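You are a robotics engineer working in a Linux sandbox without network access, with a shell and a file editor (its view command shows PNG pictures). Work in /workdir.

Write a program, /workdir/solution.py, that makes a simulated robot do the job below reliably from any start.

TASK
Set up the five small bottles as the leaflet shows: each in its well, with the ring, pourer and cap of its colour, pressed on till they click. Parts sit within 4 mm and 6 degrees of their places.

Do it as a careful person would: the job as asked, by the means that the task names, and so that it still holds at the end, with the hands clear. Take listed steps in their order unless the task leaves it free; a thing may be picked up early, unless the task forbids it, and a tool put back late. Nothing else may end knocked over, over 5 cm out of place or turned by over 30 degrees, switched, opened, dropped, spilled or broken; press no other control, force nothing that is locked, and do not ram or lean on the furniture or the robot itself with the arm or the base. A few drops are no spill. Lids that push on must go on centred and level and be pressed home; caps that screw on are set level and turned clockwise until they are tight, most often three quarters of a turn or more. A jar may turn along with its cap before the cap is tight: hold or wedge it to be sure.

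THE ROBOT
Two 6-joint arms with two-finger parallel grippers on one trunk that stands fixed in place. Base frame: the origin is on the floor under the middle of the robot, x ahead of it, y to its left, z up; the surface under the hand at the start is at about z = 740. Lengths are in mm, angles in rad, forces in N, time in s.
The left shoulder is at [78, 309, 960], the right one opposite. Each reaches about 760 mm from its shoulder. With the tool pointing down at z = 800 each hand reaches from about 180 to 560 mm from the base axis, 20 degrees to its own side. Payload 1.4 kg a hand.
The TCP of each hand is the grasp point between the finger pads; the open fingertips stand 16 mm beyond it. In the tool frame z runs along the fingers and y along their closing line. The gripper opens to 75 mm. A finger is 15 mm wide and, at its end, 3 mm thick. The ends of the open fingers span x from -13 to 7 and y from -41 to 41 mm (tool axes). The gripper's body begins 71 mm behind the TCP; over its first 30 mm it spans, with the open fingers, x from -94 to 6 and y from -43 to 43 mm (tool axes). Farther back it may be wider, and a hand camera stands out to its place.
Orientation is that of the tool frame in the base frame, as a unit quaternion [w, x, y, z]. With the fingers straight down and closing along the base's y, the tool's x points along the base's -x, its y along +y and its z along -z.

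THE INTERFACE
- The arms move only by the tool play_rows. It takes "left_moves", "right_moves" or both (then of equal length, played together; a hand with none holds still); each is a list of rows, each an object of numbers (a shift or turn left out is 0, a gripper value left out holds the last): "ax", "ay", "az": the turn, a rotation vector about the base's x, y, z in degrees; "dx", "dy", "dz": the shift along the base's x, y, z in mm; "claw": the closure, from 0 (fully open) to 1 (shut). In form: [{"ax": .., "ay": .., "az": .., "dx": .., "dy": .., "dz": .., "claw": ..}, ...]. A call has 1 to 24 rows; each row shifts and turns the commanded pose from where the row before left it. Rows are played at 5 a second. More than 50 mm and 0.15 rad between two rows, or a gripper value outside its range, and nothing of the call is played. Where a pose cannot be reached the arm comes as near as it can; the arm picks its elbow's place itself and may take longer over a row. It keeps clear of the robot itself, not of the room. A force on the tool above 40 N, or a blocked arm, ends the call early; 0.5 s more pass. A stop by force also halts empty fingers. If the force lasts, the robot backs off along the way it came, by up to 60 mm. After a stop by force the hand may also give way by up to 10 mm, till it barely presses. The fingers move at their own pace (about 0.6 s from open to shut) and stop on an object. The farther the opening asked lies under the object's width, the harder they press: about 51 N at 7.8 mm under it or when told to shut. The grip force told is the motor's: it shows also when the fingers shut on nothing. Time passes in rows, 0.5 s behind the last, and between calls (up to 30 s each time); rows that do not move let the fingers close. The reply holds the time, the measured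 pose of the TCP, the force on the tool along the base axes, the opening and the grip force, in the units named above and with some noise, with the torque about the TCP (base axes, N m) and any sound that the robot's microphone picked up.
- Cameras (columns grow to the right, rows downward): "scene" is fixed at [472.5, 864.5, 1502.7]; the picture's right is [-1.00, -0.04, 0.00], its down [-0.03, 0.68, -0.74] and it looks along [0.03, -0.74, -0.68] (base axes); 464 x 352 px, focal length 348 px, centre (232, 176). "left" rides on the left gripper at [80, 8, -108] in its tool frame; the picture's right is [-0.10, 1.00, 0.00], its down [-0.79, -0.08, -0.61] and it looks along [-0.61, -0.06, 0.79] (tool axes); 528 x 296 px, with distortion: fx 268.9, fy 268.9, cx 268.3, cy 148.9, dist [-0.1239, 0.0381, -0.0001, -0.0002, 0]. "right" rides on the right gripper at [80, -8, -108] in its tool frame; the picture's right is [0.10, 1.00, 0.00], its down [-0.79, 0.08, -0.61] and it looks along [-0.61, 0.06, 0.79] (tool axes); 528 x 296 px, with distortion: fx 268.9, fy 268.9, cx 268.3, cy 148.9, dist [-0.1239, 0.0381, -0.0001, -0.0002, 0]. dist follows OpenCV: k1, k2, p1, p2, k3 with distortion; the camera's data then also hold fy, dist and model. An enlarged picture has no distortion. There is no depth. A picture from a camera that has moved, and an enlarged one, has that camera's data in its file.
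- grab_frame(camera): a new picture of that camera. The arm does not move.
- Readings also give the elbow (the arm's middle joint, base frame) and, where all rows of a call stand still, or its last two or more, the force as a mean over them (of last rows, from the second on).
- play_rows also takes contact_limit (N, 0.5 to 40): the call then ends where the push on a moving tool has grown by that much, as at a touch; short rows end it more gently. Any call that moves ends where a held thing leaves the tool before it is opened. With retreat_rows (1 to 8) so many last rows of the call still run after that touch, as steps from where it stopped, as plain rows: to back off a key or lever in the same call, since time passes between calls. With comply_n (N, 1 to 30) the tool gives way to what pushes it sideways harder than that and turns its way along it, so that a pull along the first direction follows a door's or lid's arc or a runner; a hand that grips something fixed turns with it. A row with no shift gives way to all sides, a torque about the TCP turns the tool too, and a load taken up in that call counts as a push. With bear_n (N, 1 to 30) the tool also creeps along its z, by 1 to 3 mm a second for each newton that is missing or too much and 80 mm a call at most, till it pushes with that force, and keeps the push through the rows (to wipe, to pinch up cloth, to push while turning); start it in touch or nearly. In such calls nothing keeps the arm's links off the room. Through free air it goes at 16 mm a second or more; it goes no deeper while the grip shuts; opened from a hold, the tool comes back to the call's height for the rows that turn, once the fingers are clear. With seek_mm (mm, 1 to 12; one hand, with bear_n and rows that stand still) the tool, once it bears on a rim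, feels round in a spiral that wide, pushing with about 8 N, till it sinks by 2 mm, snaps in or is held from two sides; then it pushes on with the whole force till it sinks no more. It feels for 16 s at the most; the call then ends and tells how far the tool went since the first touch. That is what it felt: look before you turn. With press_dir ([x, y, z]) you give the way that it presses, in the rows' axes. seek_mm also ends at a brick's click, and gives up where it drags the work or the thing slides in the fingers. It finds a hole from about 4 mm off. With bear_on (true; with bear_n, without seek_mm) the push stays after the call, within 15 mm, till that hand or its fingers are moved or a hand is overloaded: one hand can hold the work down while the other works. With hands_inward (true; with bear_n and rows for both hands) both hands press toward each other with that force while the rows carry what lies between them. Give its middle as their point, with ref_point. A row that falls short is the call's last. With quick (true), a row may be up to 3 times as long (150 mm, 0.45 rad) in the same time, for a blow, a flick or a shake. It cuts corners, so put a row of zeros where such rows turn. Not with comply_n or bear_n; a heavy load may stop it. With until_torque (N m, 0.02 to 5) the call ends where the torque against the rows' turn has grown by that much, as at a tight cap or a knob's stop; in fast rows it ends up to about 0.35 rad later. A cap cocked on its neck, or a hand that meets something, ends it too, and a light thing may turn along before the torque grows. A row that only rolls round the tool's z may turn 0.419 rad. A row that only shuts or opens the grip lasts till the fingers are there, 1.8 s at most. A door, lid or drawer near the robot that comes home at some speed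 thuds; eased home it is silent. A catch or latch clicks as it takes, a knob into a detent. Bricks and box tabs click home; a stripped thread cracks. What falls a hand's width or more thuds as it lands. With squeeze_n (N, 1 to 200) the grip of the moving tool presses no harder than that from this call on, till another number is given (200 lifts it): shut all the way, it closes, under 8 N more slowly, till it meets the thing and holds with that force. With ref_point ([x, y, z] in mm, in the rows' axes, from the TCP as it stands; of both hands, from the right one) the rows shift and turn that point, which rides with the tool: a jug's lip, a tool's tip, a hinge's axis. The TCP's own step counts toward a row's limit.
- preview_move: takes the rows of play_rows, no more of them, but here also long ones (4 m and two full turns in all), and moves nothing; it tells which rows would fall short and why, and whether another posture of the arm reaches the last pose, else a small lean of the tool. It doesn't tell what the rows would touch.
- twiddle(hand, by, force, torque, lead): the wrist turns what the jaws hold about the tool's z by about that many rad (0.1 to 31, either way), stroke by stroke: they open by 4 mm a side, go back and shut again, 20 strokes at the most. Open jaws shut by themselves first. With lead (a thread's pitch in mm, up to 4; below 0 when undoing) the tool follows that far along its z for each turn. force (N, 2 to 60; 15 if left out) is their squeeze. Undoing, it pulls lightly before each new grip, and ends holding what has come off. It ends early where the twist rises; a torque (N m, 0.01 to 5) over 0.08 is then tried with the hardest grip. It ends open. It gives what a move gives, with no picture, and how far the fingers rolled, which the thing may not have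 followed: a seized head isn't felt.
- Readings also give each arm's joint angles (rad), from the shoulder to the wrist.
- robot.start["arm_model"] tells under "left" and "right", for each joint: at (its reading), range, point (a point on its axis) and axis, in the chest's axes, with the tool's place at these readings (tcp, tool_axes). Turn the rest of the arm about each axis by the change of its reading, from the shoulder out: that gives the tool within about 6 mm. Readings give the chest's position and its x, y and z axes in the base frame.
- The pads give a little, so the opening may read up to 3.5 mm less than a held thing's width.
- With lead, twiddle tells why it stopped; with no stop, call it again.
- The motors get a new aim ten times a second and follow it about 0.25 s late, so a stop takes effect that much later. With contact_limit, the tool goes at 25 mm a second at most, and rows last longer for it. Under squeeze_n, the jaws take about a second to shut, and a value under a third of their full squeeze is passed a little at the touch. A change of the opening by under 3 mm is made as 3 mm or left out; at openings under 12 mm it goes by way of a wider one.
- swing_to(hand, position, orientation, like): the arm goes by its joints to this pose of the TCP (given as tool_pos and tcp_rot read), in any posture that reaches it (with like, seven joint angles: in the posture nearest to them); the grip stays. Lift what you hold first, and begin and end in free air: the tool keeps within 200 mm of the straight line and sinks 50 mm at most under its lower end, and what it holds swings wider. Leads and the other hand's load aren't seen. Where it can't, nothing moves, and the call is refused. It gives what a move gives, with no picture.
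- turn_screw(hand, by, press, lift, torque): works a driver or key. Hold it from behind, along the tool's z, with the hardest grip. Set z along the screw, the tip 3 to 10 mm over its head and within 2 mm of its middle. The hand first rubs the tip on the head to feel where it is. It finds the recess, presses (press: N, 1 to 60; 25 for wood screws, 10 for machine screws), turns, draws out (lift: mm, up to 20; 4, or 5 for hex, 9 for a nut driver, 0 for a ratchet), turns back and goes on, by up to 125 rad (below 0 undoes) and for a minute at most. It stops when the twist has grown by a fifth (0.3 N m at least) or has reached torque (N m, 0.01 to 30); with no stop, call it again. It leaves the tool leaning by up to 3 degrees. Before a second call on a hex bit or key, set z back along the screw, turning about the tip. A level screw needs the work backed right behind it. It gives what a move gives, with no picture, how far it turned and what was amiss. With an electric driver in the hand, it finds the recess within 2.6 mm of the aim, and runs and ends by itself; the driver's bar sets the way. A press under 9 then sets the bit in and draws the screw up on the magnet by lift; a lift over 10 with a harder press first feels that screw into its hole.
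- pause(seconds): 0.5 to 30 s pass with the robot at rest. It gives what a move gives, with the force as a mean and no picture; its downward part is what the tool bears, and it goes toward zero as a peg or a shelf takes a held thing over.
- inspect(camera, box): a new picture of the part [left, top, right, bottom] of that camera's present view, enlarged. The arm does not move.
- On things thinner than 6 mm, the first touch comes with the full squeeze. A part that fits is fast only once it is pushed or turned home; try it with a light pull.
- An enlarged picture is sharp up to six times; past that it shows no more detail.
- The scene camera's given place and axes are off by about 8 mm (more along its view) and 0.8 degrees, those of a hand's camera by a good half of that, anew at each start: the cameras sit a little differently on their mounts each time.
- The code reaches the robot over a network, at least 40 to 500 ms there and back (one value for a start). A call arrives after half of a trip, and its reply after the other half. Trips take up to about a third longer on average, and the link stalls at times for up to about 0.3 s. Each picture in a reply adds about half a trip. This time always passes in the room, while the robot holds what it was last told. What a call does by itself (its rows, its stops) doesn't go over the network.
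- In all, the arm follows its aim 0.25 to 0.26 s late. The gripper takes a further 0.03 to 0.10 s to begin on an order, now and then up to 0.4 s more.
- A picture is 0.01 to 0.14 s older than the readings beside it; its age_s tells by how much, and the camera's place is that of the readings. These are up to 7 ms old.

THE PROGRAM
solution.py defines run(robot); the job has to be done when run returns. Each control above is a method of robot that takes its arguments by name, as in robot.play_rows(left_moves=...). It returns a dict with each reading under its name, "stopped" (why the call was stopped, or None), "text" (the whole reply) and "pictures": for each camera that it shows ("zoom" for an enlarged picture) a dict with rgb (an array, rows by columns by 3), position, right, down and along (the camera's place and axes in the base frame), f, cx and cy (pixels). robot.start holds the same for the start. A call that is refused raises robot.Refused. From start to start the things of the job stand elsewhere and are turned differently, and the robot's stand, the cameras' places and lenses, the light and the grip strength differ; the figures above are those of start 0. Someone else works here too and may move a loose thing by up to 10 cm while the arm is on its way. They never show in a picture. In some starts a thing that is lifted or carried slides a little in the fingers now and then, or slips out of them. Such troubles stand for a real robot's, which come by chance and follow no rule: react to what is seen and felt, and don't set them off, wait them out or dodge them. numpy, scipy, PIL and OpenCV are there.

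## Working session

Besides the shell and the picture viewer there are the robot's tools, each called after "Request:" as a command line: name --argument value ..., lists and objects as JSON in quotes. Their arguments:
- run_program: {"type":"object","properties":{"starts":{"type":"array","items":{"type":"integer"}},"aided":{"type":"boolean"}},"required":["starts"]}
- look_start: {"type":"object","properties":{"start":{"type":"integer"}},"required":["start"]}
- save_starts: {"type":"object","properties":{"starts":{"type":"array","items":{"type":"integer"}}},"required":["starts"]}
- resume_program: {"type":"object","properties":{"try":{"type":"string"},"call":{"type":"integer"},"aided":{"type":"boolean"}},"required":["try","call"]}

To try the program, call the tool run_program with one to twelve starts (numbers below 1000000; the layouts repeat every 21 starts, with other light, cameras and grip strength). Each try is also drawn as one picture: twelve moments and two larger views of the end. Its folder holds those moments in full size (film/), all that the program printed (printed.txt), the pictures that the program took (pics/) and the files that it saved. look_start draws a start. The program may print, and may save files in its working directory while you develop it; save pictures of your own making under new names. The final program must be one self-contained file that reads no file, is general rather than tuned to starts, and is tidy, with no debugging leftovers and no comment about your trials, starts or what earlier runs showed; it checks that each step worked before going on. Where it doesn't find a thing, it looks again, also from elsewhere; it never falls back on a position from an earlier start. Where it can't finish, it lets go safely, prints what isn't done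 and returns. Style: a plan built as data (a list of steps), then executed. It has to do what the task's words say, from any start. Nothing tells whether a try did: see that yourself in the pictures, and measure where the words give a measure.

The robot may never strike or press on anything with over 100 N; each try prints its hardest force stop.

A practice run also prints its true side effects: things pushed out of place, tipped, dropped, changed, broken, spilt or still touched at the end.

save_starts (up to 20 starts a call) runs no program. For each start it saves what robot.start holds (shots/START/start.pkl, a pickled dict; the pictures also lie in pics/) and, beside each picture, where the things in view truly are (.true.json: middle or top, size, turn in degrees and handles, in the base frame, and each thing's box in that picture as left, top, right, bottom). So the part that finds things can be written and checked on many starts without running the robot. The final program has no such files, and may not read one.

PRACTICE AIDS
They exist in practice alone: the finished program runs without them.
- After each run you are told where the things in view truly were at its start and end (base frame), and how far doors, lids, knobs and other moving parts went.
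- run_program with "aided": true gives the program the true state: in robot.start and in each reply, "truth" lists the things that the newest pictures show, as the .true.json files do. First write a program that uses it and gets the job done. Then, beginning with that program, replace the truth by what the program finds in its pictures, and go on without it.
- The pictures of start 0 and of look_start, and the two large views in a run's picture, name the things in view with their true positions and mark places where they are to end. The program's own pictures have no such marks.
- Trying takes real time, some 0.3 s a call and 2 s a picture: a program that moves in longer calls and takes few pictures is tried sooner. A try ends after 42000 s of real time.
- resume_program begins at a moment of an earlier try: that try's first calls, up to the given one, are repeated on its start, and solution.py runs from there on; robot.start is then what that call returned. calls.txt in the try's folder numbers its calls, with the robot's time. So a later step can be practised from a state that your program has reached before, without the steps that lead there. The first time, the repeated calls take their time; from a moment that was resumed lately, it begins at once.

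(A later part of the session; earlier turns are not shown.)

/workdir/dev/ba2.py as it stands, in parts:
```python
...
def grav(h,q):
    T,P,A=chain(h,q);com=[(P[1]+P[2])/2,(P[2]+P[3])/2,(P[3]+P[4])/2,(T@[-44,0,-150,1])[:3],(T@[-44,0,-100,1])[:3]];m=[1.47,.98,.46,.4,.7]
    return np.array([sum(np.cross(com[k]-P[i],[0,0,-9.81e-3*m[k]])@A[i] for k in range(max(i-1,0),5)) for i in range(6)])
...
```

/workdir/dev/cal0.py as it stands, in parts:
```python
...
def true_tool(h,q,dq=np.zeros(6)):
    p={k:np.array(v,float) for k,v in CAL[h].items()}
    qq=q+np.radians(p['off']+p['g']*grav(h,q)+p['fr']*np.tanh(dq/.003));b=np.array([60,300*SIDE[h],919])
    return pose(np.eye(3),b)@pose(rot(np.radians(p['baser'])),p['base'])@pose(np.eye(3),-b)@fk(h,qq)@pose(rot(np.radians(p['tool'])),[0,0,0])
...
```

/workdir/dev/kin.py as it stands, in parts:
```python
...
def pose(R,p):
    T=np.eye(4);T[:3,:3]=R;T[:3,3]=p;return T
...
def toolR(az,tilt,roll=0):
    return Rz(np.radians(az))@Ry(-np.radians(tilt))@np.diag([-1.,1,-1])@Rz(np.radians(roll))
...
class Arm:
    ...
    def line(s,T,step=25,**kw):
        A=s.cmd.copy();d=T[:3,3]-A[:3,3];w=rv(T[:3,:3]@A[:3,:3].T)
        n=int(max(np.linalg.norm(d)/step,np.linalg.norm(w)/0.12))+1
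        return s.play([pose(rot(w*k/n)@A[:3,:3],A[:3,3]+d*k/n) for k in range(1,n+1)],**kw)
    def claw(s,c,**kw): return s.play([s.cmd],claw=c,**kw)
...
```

View /workdir/pics/sheet.png

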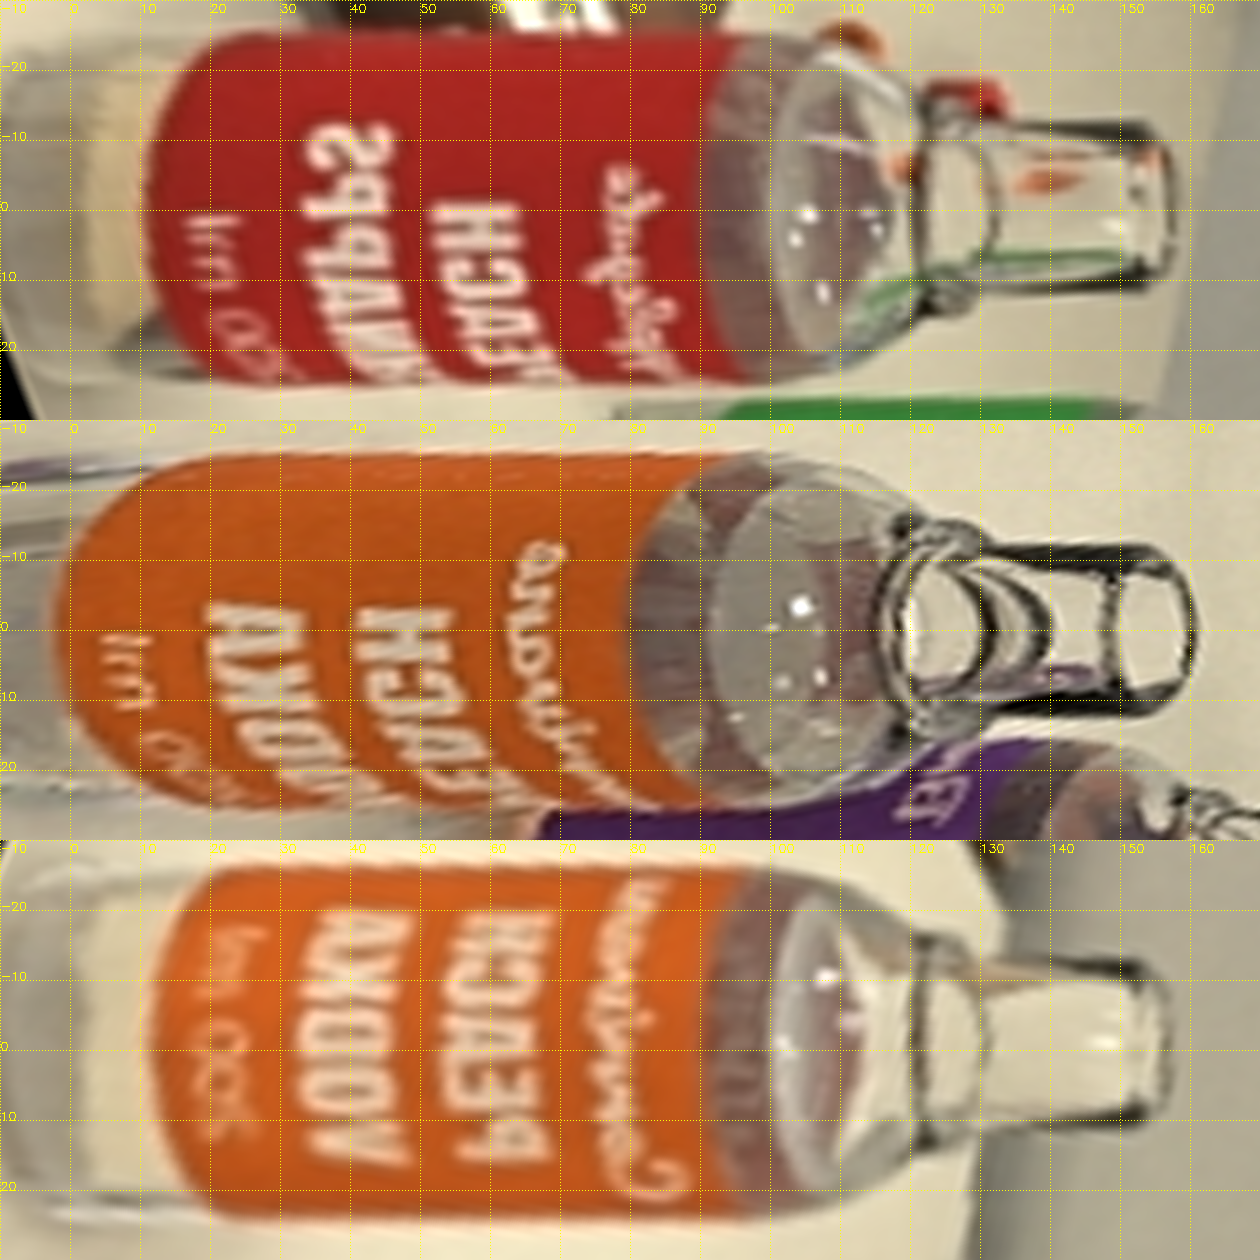

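```bash
cd /workdir
cat > dev/exp.py <<'EOF'
import os;os.environ['OMP_NUM_THREADS']='1';os.environ['OPENBLAS_NUM_THREADS']='1'
import sys;sys.path.insert(0,'/workdir/dev')
from cal0 import *
class X(Arm):
    log=[]
    def motor(s,T):
        M=T.copy()
        for _ in range(5):
            q=ik(s.h,M);assert q is not None,T
            M=T@np.linalg.inv(true_tool(s.h,q))@M
        assert ok(q,0.01),q
        return M
    def true(s): return true_tool(s.h,ik(s.h,s.T),ik(s.h,s.cmd)-ik(s.h,s.T))
    def to(s,T): return s.go(s.motor(T))
    def lin(s,T,**kw): return s.line(s.motor(T),**kw)
    def settle(s,T,n=5,tol=.5):
        M=s.motor(T);qs=ik(s.h,M);out=[]
        for i in range(n):
            q=ik(s.h,s.T);qc=ik(s.h,s.cmd);e=qs-q;ep=np.linalg.norm(M[:3,3]-s.T[:3,3]);out.append(round(ep,1))
            if ep<tol and np.abs(e).max()<.008: break
            fr=np.radians([.22,.1+.07*abs(grav(s.h,q)[1]),.55,.5,.42,.38]);lag=qc-q
            act=np.abs(e)*[500,500,400,240,170,60]>.25
            qn=np.where(act,q+e+np.where(lag*np.sign(e)>fr*.8,lag,np.sign(e)*fr*.8),qc)
            s.line(fk(s.h,qn))
        print('  settle',out,np.degrees(qs-ik(s.h,s.T)))
    def say(s,tag):
        T=s.true();r=s.r;extra=[l for l in r['text'].split('\n') if not l.startswith(('left_','right_','chest','time_s','left joints','right joints'))]
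        print(tag,'t',r['time_s'],'p',T[:3,3],'z',T[:3,2],'y',T[:3,1],'cmd-p',s.cmd[:3,3]-s.T[:3,3],'dq',np.degrees(ik(s.h,s.cmd)-ik(s.h,s.T)),'F',r[s.h+'_ft_force'],'gap',r[s.h+'_finger_gap'],r[s.h+'_gripper_force'],extra)
    def snap(s,tag,X=None,w=200,cam=None,names=()):
        cam=cam or s.h
        if X is None: r=s.robot.grab_frame(camera=cam)
        else:
            p=s.robot.start['pictures']['scene'] if cam=='scene' else s.robot.grab_frame(camera=cam)['pictures'][cam]
            u,v=pix(p,np.array(X,float))[0];H,W=p['rgb'].shape[:2];hh=w*H/W;u=np.clip(u,w/2,W-w/2);v=np.clip(v,hh/2,H-hh/2)
            r=s.robot.inspect(camera=cam,box=[int(u-w/2),int(v-hh/2),int(u+w/2),int(v+hh/2)])
        p=list(r['pictures'].values())[0];e=dict(tag=tag,h=s.h,cam=cam,pic=p,r={k:v for k,v in s.r.items() if k!='pictures'},cmd=s.cmd.copy());s.log.append(e)
        for t in r.get('truth') or []:
            if any(n in t['name'] for n in names): print('   truth',t['name'],t['centre'],'tilt',t['tilt'],t['foot_top_z'])
        pickle.dump(s.log,open('log.pkl','wb'))
        return e
def az(h,p): return np.degrees(np.arctan2(p[1]-300*SIDE[h],p[0]-60))
def up(T,d): T=T.copy();T[2,3]+=d;return T
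def back(T,d): return T@pose(np.eye(3),[0,0,-d])
EOF
cat > solution.py <<'EOF'
import sys;sys.path.insert(0,'/workdir/dev')
from exp import *
def run(robot):
    L=X(robot,'left');R=X(robot,'right');h='left'
    B=np.array([584,357,740.]);W=np.array([563.3,12.5,745.5]);tilt=40
    G=pose(toolR(az(h,B),tilt),B+[0,0,145])
    L.to(up(back(G,40),40));L.lin(G);L.settle(G);L.say('at bottle');L.snap('a',G[:3,3],260)
    L.claw(1);L.say('closed');L.snap('b',G[:3,3],260,names=['cordial'])
    L.lin(up(G,170));L.say('lifted');L.snap('c',B+[0,0,250],120,cam='scene',names=['cordial'])
    P=pose(toolR(az(h,W),tilt),W+[0,0,145])
    L.to(up(P,160));L.lin(up(P,30));L.settle(up(P,30));L.say('above');L.snap('d',W+[0,0,80],90,cam='scene',names=['cordial'])
    for i in range(5):
        L.line(up(L.cmd,-8),step=4);L.say('down')
    L.snap('e',W+[0,0,80],90,cam='scene',names=['cordial'])
    L.claw(.3);L.say('open');L.lin(up(back(P,40),40));L.snap('f',W+[0,0,80],90,cam='scene',names=['cordial'])
    B=np.array([443,374,740.]);G=pose(toolR(az(h,B),tilt),B+[0,0,18.5]);G[:3,3]-=Rz(np.radians(az(h,B)))@[2,0,0]
    L.to(up(G,200));L.lin(up(G,40));L.settle(up(G,40));L.lin(G);L.settle(G);L.say('at ring');L.snap('g',G[:3,3],200)
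    L.claw(1);L.say('closed');L.lin(up(G,200));L.snap('h',L.T[:3,3],200,names=['green neck'])
    P=pose(toolR(az(h,W),tilt),W+[0,0,126+18.5]);P[:3,3]-=Rz(np.radians(az(h,W)))@[2,0,0]
    L.to(up(P,60));L.lin(up(P,34));L.settle(up(P,34));L.say('above');L.snap('i',L.T[:3,3],260,names=['green neck']);L.snap('j',W+[0,0,150],78,cam='scene',names=['cordial'])
    for i in range(12):
        L.line(up(L.cmd,-5),step=2.5);L.say('down')
    L.snap('k',L.T[:3,3],260,names=['green neck']);L.snap('l',W+[0,0,150],78,cam='scene',names=['cordial'])
    L.line(up(L.cmd,20));L.say('relax');L.claw(.2);L.lin(up(back(P,40),40));L.snap('m',W+[0,0,150],78,cam='scene',names=['cordial','green neck'])
EOF
```

```text
(no output)
```

Request:
run_program --starts '[0]' --aided true

```text
start 0: the program crashed; ended at 11 s after 14 calls; force stops 0; side effects: pr cordial is still touched; picture: runs/009_start0/film.png
truly, at the start (base frame, mm): small vodka bottle middle [493.0, -267.0, 817.0], turned 54.0 degrees; orange neck ring middle [729.0, 266.0, 748.0], turned 53.0 degrees; small schnapps bottle middle [478.0, 210.0, 817.0], turned 88.0 degrees; red neck ring middle [790.0, 394.0, 748.0], turned -34.0 degrees; small puree bottle middle [563.0, -225.0, 817.0], turned 180.0 degrees; purple neck ring middle [382.0, 52.0, 748.0], turned -104.0 degrees; small cordial bottle middle [584.0, 357.0, 817.0], turned 92.0 degrees; green neck ring middle [443.0, 374.0, 748.0], turned -179.0 degrees; small syrup bottle middle [551.0, 459.0, 817.0], turned -14.0 degrees; blue neck ring middle [436.0, 114.0, 748.0], turned -150.0 degrees; orange pourer middle [269.0, -133.0, 752.0], turned 102.0 degrees; orange dust cap middle [728.0, 338.0, 749.0], turned 66.0 degrees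; red pourer middle [337.0, -302.0, 753.0], turned 111.0 degrees; red dust cap middle [490.0, 65.0, 749.0], turned 176.0 degrees; purple pourer middle [499.0, -152.0, 753.0], turned -172.0 degrees; purple dust cap middle [452.0, 491.0, 749.0], turned 74.0 degrees
truly, at the end (base frame, mm): small vodka bottle middle [493.0, -267.0, 817.0], turned 54.0 degrees; orange neck ring middle [729.0, 266.0, 748.0], turned 53.0 degrees; small schnapps bottle middle [478.0, 210.0, 817.0], turned 88.0 degrees; red neck ring middle [790.0, 394.0, 748.0], turned -34.0 degrees; small puree bottle middle [563.0, -225.0, 817.0], turned 180.0 degrees; purple neck ring middle [382.0, 52.0, 748.0], turned -104.0 degrees; small cordial bottle middle [574.0, 357.0, 979.0], turned 92.0 degrees; green neck ring middle [443.0, 374.0, 748.0], turned -179.0 degrees; small syrup bottle middle [551.0, 459.0, 817.0], turned -14.0 degrees; blue neck ring middle [436.0, 114.0, 748.0], turned -150.0 degrees; orange pourer middle [269.0, -133.0, 752.0], turned 102.0 degrees; orange dust cap middle [728.0, 338.0, 749.0], turned 66.0 degrees; red pourer middle [337.0, -302.0, 753.0], turned 111.0 degrees; red dust cap middle [490.0, 65.0, 749.0], turned 176.0 degrees; purple pourer middle [499.0, -152.0, 753.0], turned -172.0 degrees; purple dust cap middle [452.0, 491.0, 749.0], turned 74.0 degrees
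  settle [np.float64(10.4), np.float64(1.4), np.float64(0.8), np.float64(0.6), np.float64(1.2)] [ 0.24 -0.13 -0.15 -0.    0.12 -0.  ]
at bottle t 7.5 p [582.71 359.31 882.82] z [ 0.63  0.07 -0.77] y [-0.11  0.99 -0.  ] cmd-p [ 1.47 -2.4   6.29] dq [ 0.06 -0.81  0.29 -0.4  -0.61  0.3 ] F [5.1, 0.0, -0.4] gap 75.1 0.1 []
closed t 8.8 p [582.61 357.35 881.8 ] z [ 0.63  0.07 -0.77] y [-0.11  0.99 -0.  ] cmd-p [ 1.67 -1.2   7.29] dq [-0.04 -0.89  0.23 -0.38 -0.54  0.3 ] F [-0.3, 0.2, 0.3] gap 30.2 51.1 []
   truth small cordial bottle [584.0, 358.0, 817.0] tilt 1 [740.0, 895.0]
lifted t 11.0 p [ 574.28  354.92 1044.16] z [ 0.6   0.06 -0.8 ] y [-0.1   0.99 -0.  ] cmd-p [ 9.82  1.75 10.34] dq [-0.03  0.76 -2.61 -0.83  0.16  0.14] F [-5.2, -0.6, -6.5] gap 30.2 51.1 []
   truth small cordial bottle [574.0, 357.0, 979.0] tilt 1 [902.0, 1057.0]
Traceback (most recent call last):
  File "solution.py", line 11, in run
    L.to(up(P,160));L.lin(up(P,30));L.settle(up(P,30));L.say('above');L.snap('d',W+[0,0,80],90,cam='scene',names=['cordial'])
    ~~~~^^^^^^^^^^^
  File "/workdir/dev/exp.py", line 14, in to
    def to(s,T): return s.go(s.motor(T))
                             ~~~~~~~^^^
  File "/workdir/dev/exp.py", line 9, in motor
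    q=ik(s.h,M);assert q is not None,T
                       ^^^^^^^^^^^^^
AssertionError: [[  -0.67    0.5     0.56  563.3 ]
 [   0.38    0.87   -0.32   12.5 ]
 [  -0.64    0.     -0.77 1050.5 ]
 [   0.      0.      0.      1.  ]]
```

```bash
cd /workdir && ls && ls dev runs && cat solution.py
```

```text
dev
pics
runs
shots
solution.py
start0
dev:
__pycache__
ba.py
ba2.py
cal0.py
col.py
exp.py
fr.py
k0.py
kin.py
obs0.pkl
obs1.pkl
obs5.pkl
ov.py
pnp.py
prof.py
rk.py
rk2.py
sheet.py
unw.py
vis.py

runs:
002_start1
003_start0
004_start0
005_start0
006_start0
006_start1
006_start5
007_start0
007_start1
007_start5
008_start0
009_start0
import sys;sys.path.insert(0,'/workdir/dev')
from exp import *
def run(robot):
    L=X(robot,'left');R=X(robot,'right');h='left'
    B=np.array([584,357,740.]);W=np.array([563.3,12.5,745.5]);tilt=40
    G=pose(toolR(az(h,B),tilt),B+[0,0,145])
    L.to(up(back(G,40),40));L.lin(G);L.settle(G);L.say('at bottle');L.snap('a',G[:3,3],260)
    L.claw(1);L.say('closed');L.snap('b',G[:3,3],260,names=['cordial'])
    L.lin(up(G,170));L.say('lifted');L.snap('c',B+[0,0,250],120,cam='scene',names=['cordial'])
    P=pose(toolR(az(h,W),tilt),W+[0,0,145])
    L.to(up(P,160));L.lin(up(P,30));L.settle(up(P,30));L.say('above');L.snap('d',W+[0,0,80],90,cam='scene',names=['cordial'])
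    for i in range(5):
        L.line(up(L.cmd,-8),step=4);L.say('down')
    L.snap('e',W+[0,0,80],90,cam='scene',names=['cordial'])
    L.claw(.3);L.say('open');L.lin(up(back(P,40),40));L.snap('f',W+[0,0,80],90,cam='scene',names=['cordial'])
    B=np.array([443,374,740.]);G=pose(toolR(az(h,B),tilt),B+[0,0,18.5]);G[:3,3]-=Rz(np.radians(az(h,B)))@[2,0,0]
    L.to(up(G,200));L.lin(up(G,40));L.settle(up(G,40));L.lin(G);L.settle(G);L.say('at ring');L.snap('g',G[:3,3],200)
    L.claw(1);L.say('closed');L.lin(up(G,200));L.snap('h',L.T[:3,3],200,names=['green neck'])
    P=pose(toolR(az(h,W),tilt),W+[0,0,126+18.5]);P[:3,3]-=Rz(np.radians(az(h,W)))@[2,0,0]
    L.to(up(P,60));L.lin(up(P,34));L.settle(up(P,34));L.say('above');L.snap('i',L.T[:3,3],260,names=['green neck']);L.snap('j',W+[0,0,150],78,cam='scene',names=['cordial'])
    for i in range(12):
        L.line(up(L.cmd,-5),step=2.5);L.say('down')
    L.snap('k',L.T[:3,3],260,names=['green neck']);L.snap('l',W+[0,0,150],78,cam='scene',names=['cordial'])
    L.line(up(L.cmd,20));L.say('relax');L.claw(.2);L.lin(up(back(P,40),40));L.snap('m',W+[0,0,150],78,cam='scene',names=['cordial','green neck'])
```

```bash
cd /workdir && cat dev/kin.py dev/exp.py dev/cal0.py
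```

```text
import numpy as np, pickle, time
from scipy.spatial.transform import Rotation as Rot
np.set_printoptions(precision=2,suppress=True,linewidth=170)
def rot(v): return Rot.from_rotvec(v).as_matrix()
def rv(R): return Rot.from_matrix(R).as_rotvec()
def Rx(a): c,s=np.cos(a),np.sin(a); return np.array([[1,0,0],[0,c,-s],[0,s,c]])
def Ry(a): c,s=np.cos(a),np.sin(a); return np.array([[c,0,s],[0,1,0],[-s,0,c]])
def Rz(a): c,s=np.cos(a),np.sin(a); return np.array([[c,-s,0],[s,c,0],[0,0,1]])
def pose(R,p):
    T=np.eye(4);T[:3,:3]=R;T[:3,3]=p;return T
SIDE={'left':1,'right':-1}
LO=np.array([-2.58309,-1.53589,0.03491,-1.53589,0.03491,-2.05949]);HI=np.array([3.01942,2.05949,3.05433,1.53589,3.10669,2.05949])
def chain(h,q):
    s=SIDE[h]
    R=Rz(-s*q[0]);P=[np.array([60.,300*s,919.1])];A=[np.array([0,0,-s*1.])]
    P.append(P[0]+R@[20,0,40.9]);A.append(R[:,1])
    R=R@Ry(q[1]);P.append(P[1]+R@[0,0,264]);A.append(R[:,1])
    R=R@Ry(q[2]-np.pi/2);P.append(P[2]+R@[245,0,60]);A.append(R[:,1])
    R=R@Ry(q[3]);P.append(P[3]+R@[74,0,0]);A.append(s*R[:,2])
    R=R@Rz(s*(q[4]-np.pi/2));P.append(P[4]);A.append(-s*R[:,0])
    R=R@Rx(-s*q[5])
    T=pose(R@np.array([[0,0,1],[0,1,0],[-1,0,0.]]),P[4]+R@[166.3,0,-44])
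    return T,np.array(P),np.array(A)
def fk(h,q): return chain(h,q)[0]
def jac(h,q):
    T,P,A=chain(h,q)
    return np.r_[np.cross(A,T[:3,3]-P).T,A.T]
def ik(h,T):
    s=SIDE[h];R=T[:3,:3];w=T[:3,3]-R@[44,0,166.3]-[60,300*s,960]
    az=np.arctan2(w[1],w[0]);Rl=Rz(-az)@R;z=Rl[:,2]
    yaw=np.arcsin(np.clip(z[1],-1,1));pitch=np.arctan2(-z[2],z[0])
    M=(Ry(pitch)@Rz(yaw)).T@Rl
    roll=np.arctan2(M[2,1],M[1,1])
    r=np.hypot(w[0],w[1])-20-74*np.cos(pitch);hh=w[2]+74*np.sin(pitch)
    d=np.hypot(r,hh);L1=264;L2=np.hypot(245,60);off=np.arctan2(60,245)
    c=(d*d-L1*L1-L2*L2)/(2*L1*L2)
    if abs(c)>1: return None
    b=np.arccos(c);q2=np.arctan2(r,hh)-np.arctan2(L2*np.sin(b),L1+L2*np.cos(b));q3=b+off
    return np.array([-s*az,q2,q3,pitch-(q2+q3-np.pi/2),np.pi/2+s*yaw,-s*roll])
def ok(q,m=0.03): return q is not None and np.all(q>LO+m) and np.all(q<HI-m)
def toolR(az,tilt,roll=0):
    return Rz(np.radians(az))@Ry(-np.radians(tilt))@np.diag([-1.,1,-1])@Rz(np.radians(roll))
def readT(r,h):
    w,x,y,z=r[h+'_tcp_rot'];return pose(Rot.from_quat([x,y,z,w]).as_matrix(),r[h+'_tool_pos'])
def readq(r,h): return np.delete(np.array(r[h+'_joint angles']),2)
def row(A,B):
    d=B[:3,3]-A[:3,3];a=np.degrees(rv(B[:3,:3]@A[:3,:3].T))
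    return dict(zip(['dx','dy','dz','ax','ay','az'],map(float,np.r_[d,a])))
class Arm:
    def __init__(s,robot,h):
        s.robot=robot;s.h=h;s.r=robot.start;s.cmd=readT(s.r,h)
    def play(s,Ts,claw=None,**kw):
        rows=[]
        for T in Ts: rows.append(row(s.cmd,T));s.cmd=T.copy()
        if claw is not None: rows[0]['claw']=claw
        for i in range(0,len(rows),24):
            s.r=s.robot.play_rows(**{s.h+'_moves':rows[i:i+24]},**kw)
            if s.r['stopped']: print('STOP',s.h,s.r['stopped']);break
        return s.r
    def goq(s,q,step=40,**kw):
        q0=ik(s.h,s.cmd);n=1
        while True:
            Ts=[fk(s.h,q0+(q-q0)*k/n) for k in range(n+1)]
            if all(np.linalg.norm(B[:3,3]-A[:3,3])<step and np.linalg.norm(rv(B[:3,:3]@A[:3,:3].T))<0.14 for A,B in zip(Ts,Ts[1:])):break
            n+=1
        return s.play(Ts[1:],**kw)
    def go(s,T,**kw):
        q=ik(s.h,T);assert ok(q),(q,T)
        return s.goq(q,**kw)
    def line(s,T,step=25,**kw):
        A=s.cmd.copy();d=T[:3,3]-A[:3,3];w=rv(T[:3,:3]@A[:3,:3].T)
        n=int(max(np.linalg.norm(d)/step,np.linalg.norm(w)/0.12))+1
        return s.play([pose(rot(w*k/n)@A[:3,:3],A[:3,3]+d*k/n) for k in range(1,n+1)],**kw)
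    def claw(s,c,**kw): return s.play([s.cmd],claw=c,**kw)
    @property
    def T(s): return readT(s.r,s.h)
    @property
    def q(s): return readq(s.r,s.h)
def pix(p,X):
    d=np.atleast_2d(X)-p['position'];x=d@p['right'];y=d@p['down'];z=d@p['along'];x=x/z;y=y/z
    if p.get('dist') is not None:
        k=p['dist'];r2=x*x+y*y;g=1+k[0]*r2+k[1]*r2*r2
        x,y=x*g+2*k[2]*x*y+k[3]*(r2+2*x*x),y*g+k[2]*(r2+2*y*y)+2*k[3]*x*y
    return np.c_[p['cx']+p['f']*x,p['cy']+p['f']*y]
if __name__=='__main__':
    for s in range(5):
        d=pickle.load(open(f'/workdir/shots/{s}/start.pkl','rb'))
        for h in SIDE:
            q=np.delete(d['arm_model'][h]['at'],2);T=fk(h,q);T2=readT(d,h)
            p=d['pictures'][h];C=np.array([p['right'],p['down'],p['along']]).T
            print(T[:3,3]-T2[:3,3],np.degrees(rv(T[:3,:3]@T2[:3,:3].T)),np.abs(ik(h,T)-q).max().round(6),T2[:3,:3].T@(p['position']-T2[:3,3]),np.degrees(rv(T2[:3,:3].T@C)))
import os;os.environ['OMP_NUM_THREADS']='1';os.environ['OPENBLAS_NUM_THREADS']='1'
import sys;sys.path.insert(0,'/workdir/dev')
from cal0 import *
class X(Arm):
    log=[]
    def motor(s,T):
        M=T.copy()
        for _ in range(5):
            q=ik(s.h,M);assert q is not None,T
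            M=T@np.linalg.inv(true_tool(s.h,q))@M
        assert ok(q,0.01),q
        return M
    def true(s): return true_tool(s.h,ik(s.h,s.T),ik(s.h,s.cmd)-ik(s.h,s.T))
    def to(s,T): return s.go(s.motor(T))
    def lin(s,T,**kw): return s.line(s.motor(T),**kw)
    def settle(s,T,n=5,tol=.5):
        M=s.motor(T);qs=ik(s.h,M);out=[]
        for i in range(n):
            q=ik(s.h,s.T);qc=ik(s.h,s.cmd);e=qs-q;ep=np.linalg.norm(M[:3,3]-s.T[:3,3]);out.append(round(ep,1))
            if ep<tol and np.abs(e).max()<.008: break
            fr=np.radians([.22,.1+.07*abs(grav(s.h,q)[1]),.55,.5,.42,.38]);lag=qc-q
            act=np.abs(e)*[500,500,400,240,170,60]>.25
            qn=np.where(act,q+e+np.where(lag*np.sign(e)>fr*.8,lag,np.sign(e)*fr*.8),qc)
            s.line(fk(s.h,qn))
        print('  settle',out,np.degrees(qs-ik(s.h,s.T)))
    def say(s,tag):
        T=s.true();r=s.r;extra=[l for l in r['text'].split('\n') if not l.startswith(('left_','right_','chest','time_s','left joints','right joints'))]
        print(tag,'t',r['time_s'],'p',T[:3,3],'z',T[:3,2],'y',T[:3,1],'cmd-p',s.cmd[:3,3]-s.T[:3,3],'dq',np.degrees(ik(s.h,s.cmd)-ik(s.h,s.T)),'F',r[s.h+'_ft_force'],'gap',r[s.h+'_finger_gap'],r[s.h+'_gripper_force'],extra)
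    def snap(s,tag,X=None,w=200,cam=None,names=()):
        cam=cam or s.h
        if X is None: r=s.robot.grab_frame(camera=cam)
        else:
            p=s.robot.start['pictures']['scene'] if cam=='scene' else s.robot.grab_frame(camera=cam)['pictures'][cam]
            u,v=pix(p,np.array(X,float))[0];H,W=p['rgb'].shape[:2];hh=w*H/W;u=np.clip(u,w/2,W-w/2);v=np.clip(v,hh/2,H-hh/2)
            r=s.robot.inspect(camera=cam,box=[int(u-w/2),int(v-hh/2),int(u+w/2),int(v+hh/2)])
        p=list(r['pictures'].values())[0];e=dict(tag=tag,h=s.h,cam=cam,pic=p,r={k:v for k,v in s.r.items() if k!='pictures'},cmd=s.cmd.copy());s.log.append(e)
        for t in r.get('truth') or []:
            if any(n in t['name'] for n in names): print('   truth',t['name'],t['centre'],'tilt',t['tilt'],t['foot_top_z'])
        pickle.dump(s.log,open('log.pkl','wb'))
        return e
def az(h,p): return np.degrees(np.arctan2(p[1]-300*SIDE[h],p[0]-60))
def up(T,d): T=T.copy();T[2,3]+=d;return T
def back(T,d): return T@pose(np.eye(3),[0,0,-d])
import sys;sys.path.insert(0,'/workdir/dev')
from ba2 import *
CAL={'left':dict(off=[0.17,-0.33,0.61,-2.82,1.32,0.77],mp=[-2.73,-1.47,-10.94],mr=[0.08,-0.11,-0.06],g=[0,0.05,-0.01,0.35,1.11,0],fr=[-0.14,-0.01,-0.02,-0.04,-0.05,-0.04],base=[-8.87,-2.76,1.29],baser=[-0.21,-0.76,-0.02],tool=[0.13,-0.04,0.01]),
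'right':dict(off=[-0.27,-0.64,2.04,-3.34,-0.75,-3.08],mp=[-3.57,1.41,-6.26],mr=[0,-0.14,0.01],g=[0,0.06,-0.2,0.63,0.75,0],fr=[-0.13,-0.03,0,-0.01,-0.09,-0.05],base=[-10.24,2.68,2.16],baser=[-0.05,-0.61,-0.03],tool=[-0.1,-0.15,-1.48])}
def true_tool(h,q,dq=np.zeros(6)):
    p={k:np.array(v,float) for k,v in CAL[h].items()}
    qq=q+np.radians(p['off']+p['g']*grav(h,q)+p['fr']*np.tanh(dq/.003));b=np.array([60,300*SIDE[h],919])
    return pose(np.eye(3),b)@pose(rot(np.radians(p['baser'])),p['base'])@pose(np.eye(3),-b)@fk(h,qq)@pose(rot(np.radians(p['tool'])),[0,0,0])
def true_cam(e):
    h=e['h'];q=readq(e['r'],h);p=CAL[h]
    return true_tool(h,q,ik(h,e['cmd'])-q)@np.linalg.inv(fk(h,q))@View(e['pic']).T@pose(rot(np.radians(p['mr'])),p['mp'])
def ortho(e,z,o,yaw,w,hh,k=3):
    v=View(e['pic']);T=true_cam(e);a,b=np.meshgrid(np.arange(-w,w,1/k),np.arange(-hh,hh,1/k))
    X=np.stack([o[0]+a*np.cos(yaw)+b*np.sin(yaw),o[1]+a*np.sin(yaw)-b*np.cos(yaw),0*a+z],-1);uv=v.proj(X,T).astype(np.float32)
    im=cv2.remap(v.rgb,uv[...,0],uv[...,1],cv2.INTER_CUBIC)
    for t in range(-w,w):
        if t%20==0: im[::4,(t+w)*k]=(255,255,0);cv2.putText(im,str(t),((t+w)*k,12),0,.4,(255,255,0))
    for t in range(-hh,hh):
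        if t%20==0: im[(t+hh)*k,::4]=(255,255,0);cv2.putText(im,str(-t),(0,(t+hh)*k),0,.4,(255,255,0))
    return im
if __name__=='__main__':
    log=pickle.load(open('runs/008_start0/log.pkl','rb'));l5=pickle.load(open('runs/005_start0/log.pkl','rb'))
    ims=[ortho(e,z,(545,75),np.radians(-107),230,70) for e,z in [(log[20],770),(log[21],770),(l5[-2],770)]]
    ims.append(ortho(log[13],765,(345,-165),np.radians(-107),230,50))
    cv2.imwrite('pics/sheet.png',np.vstack(ims)[...,::-1])
```

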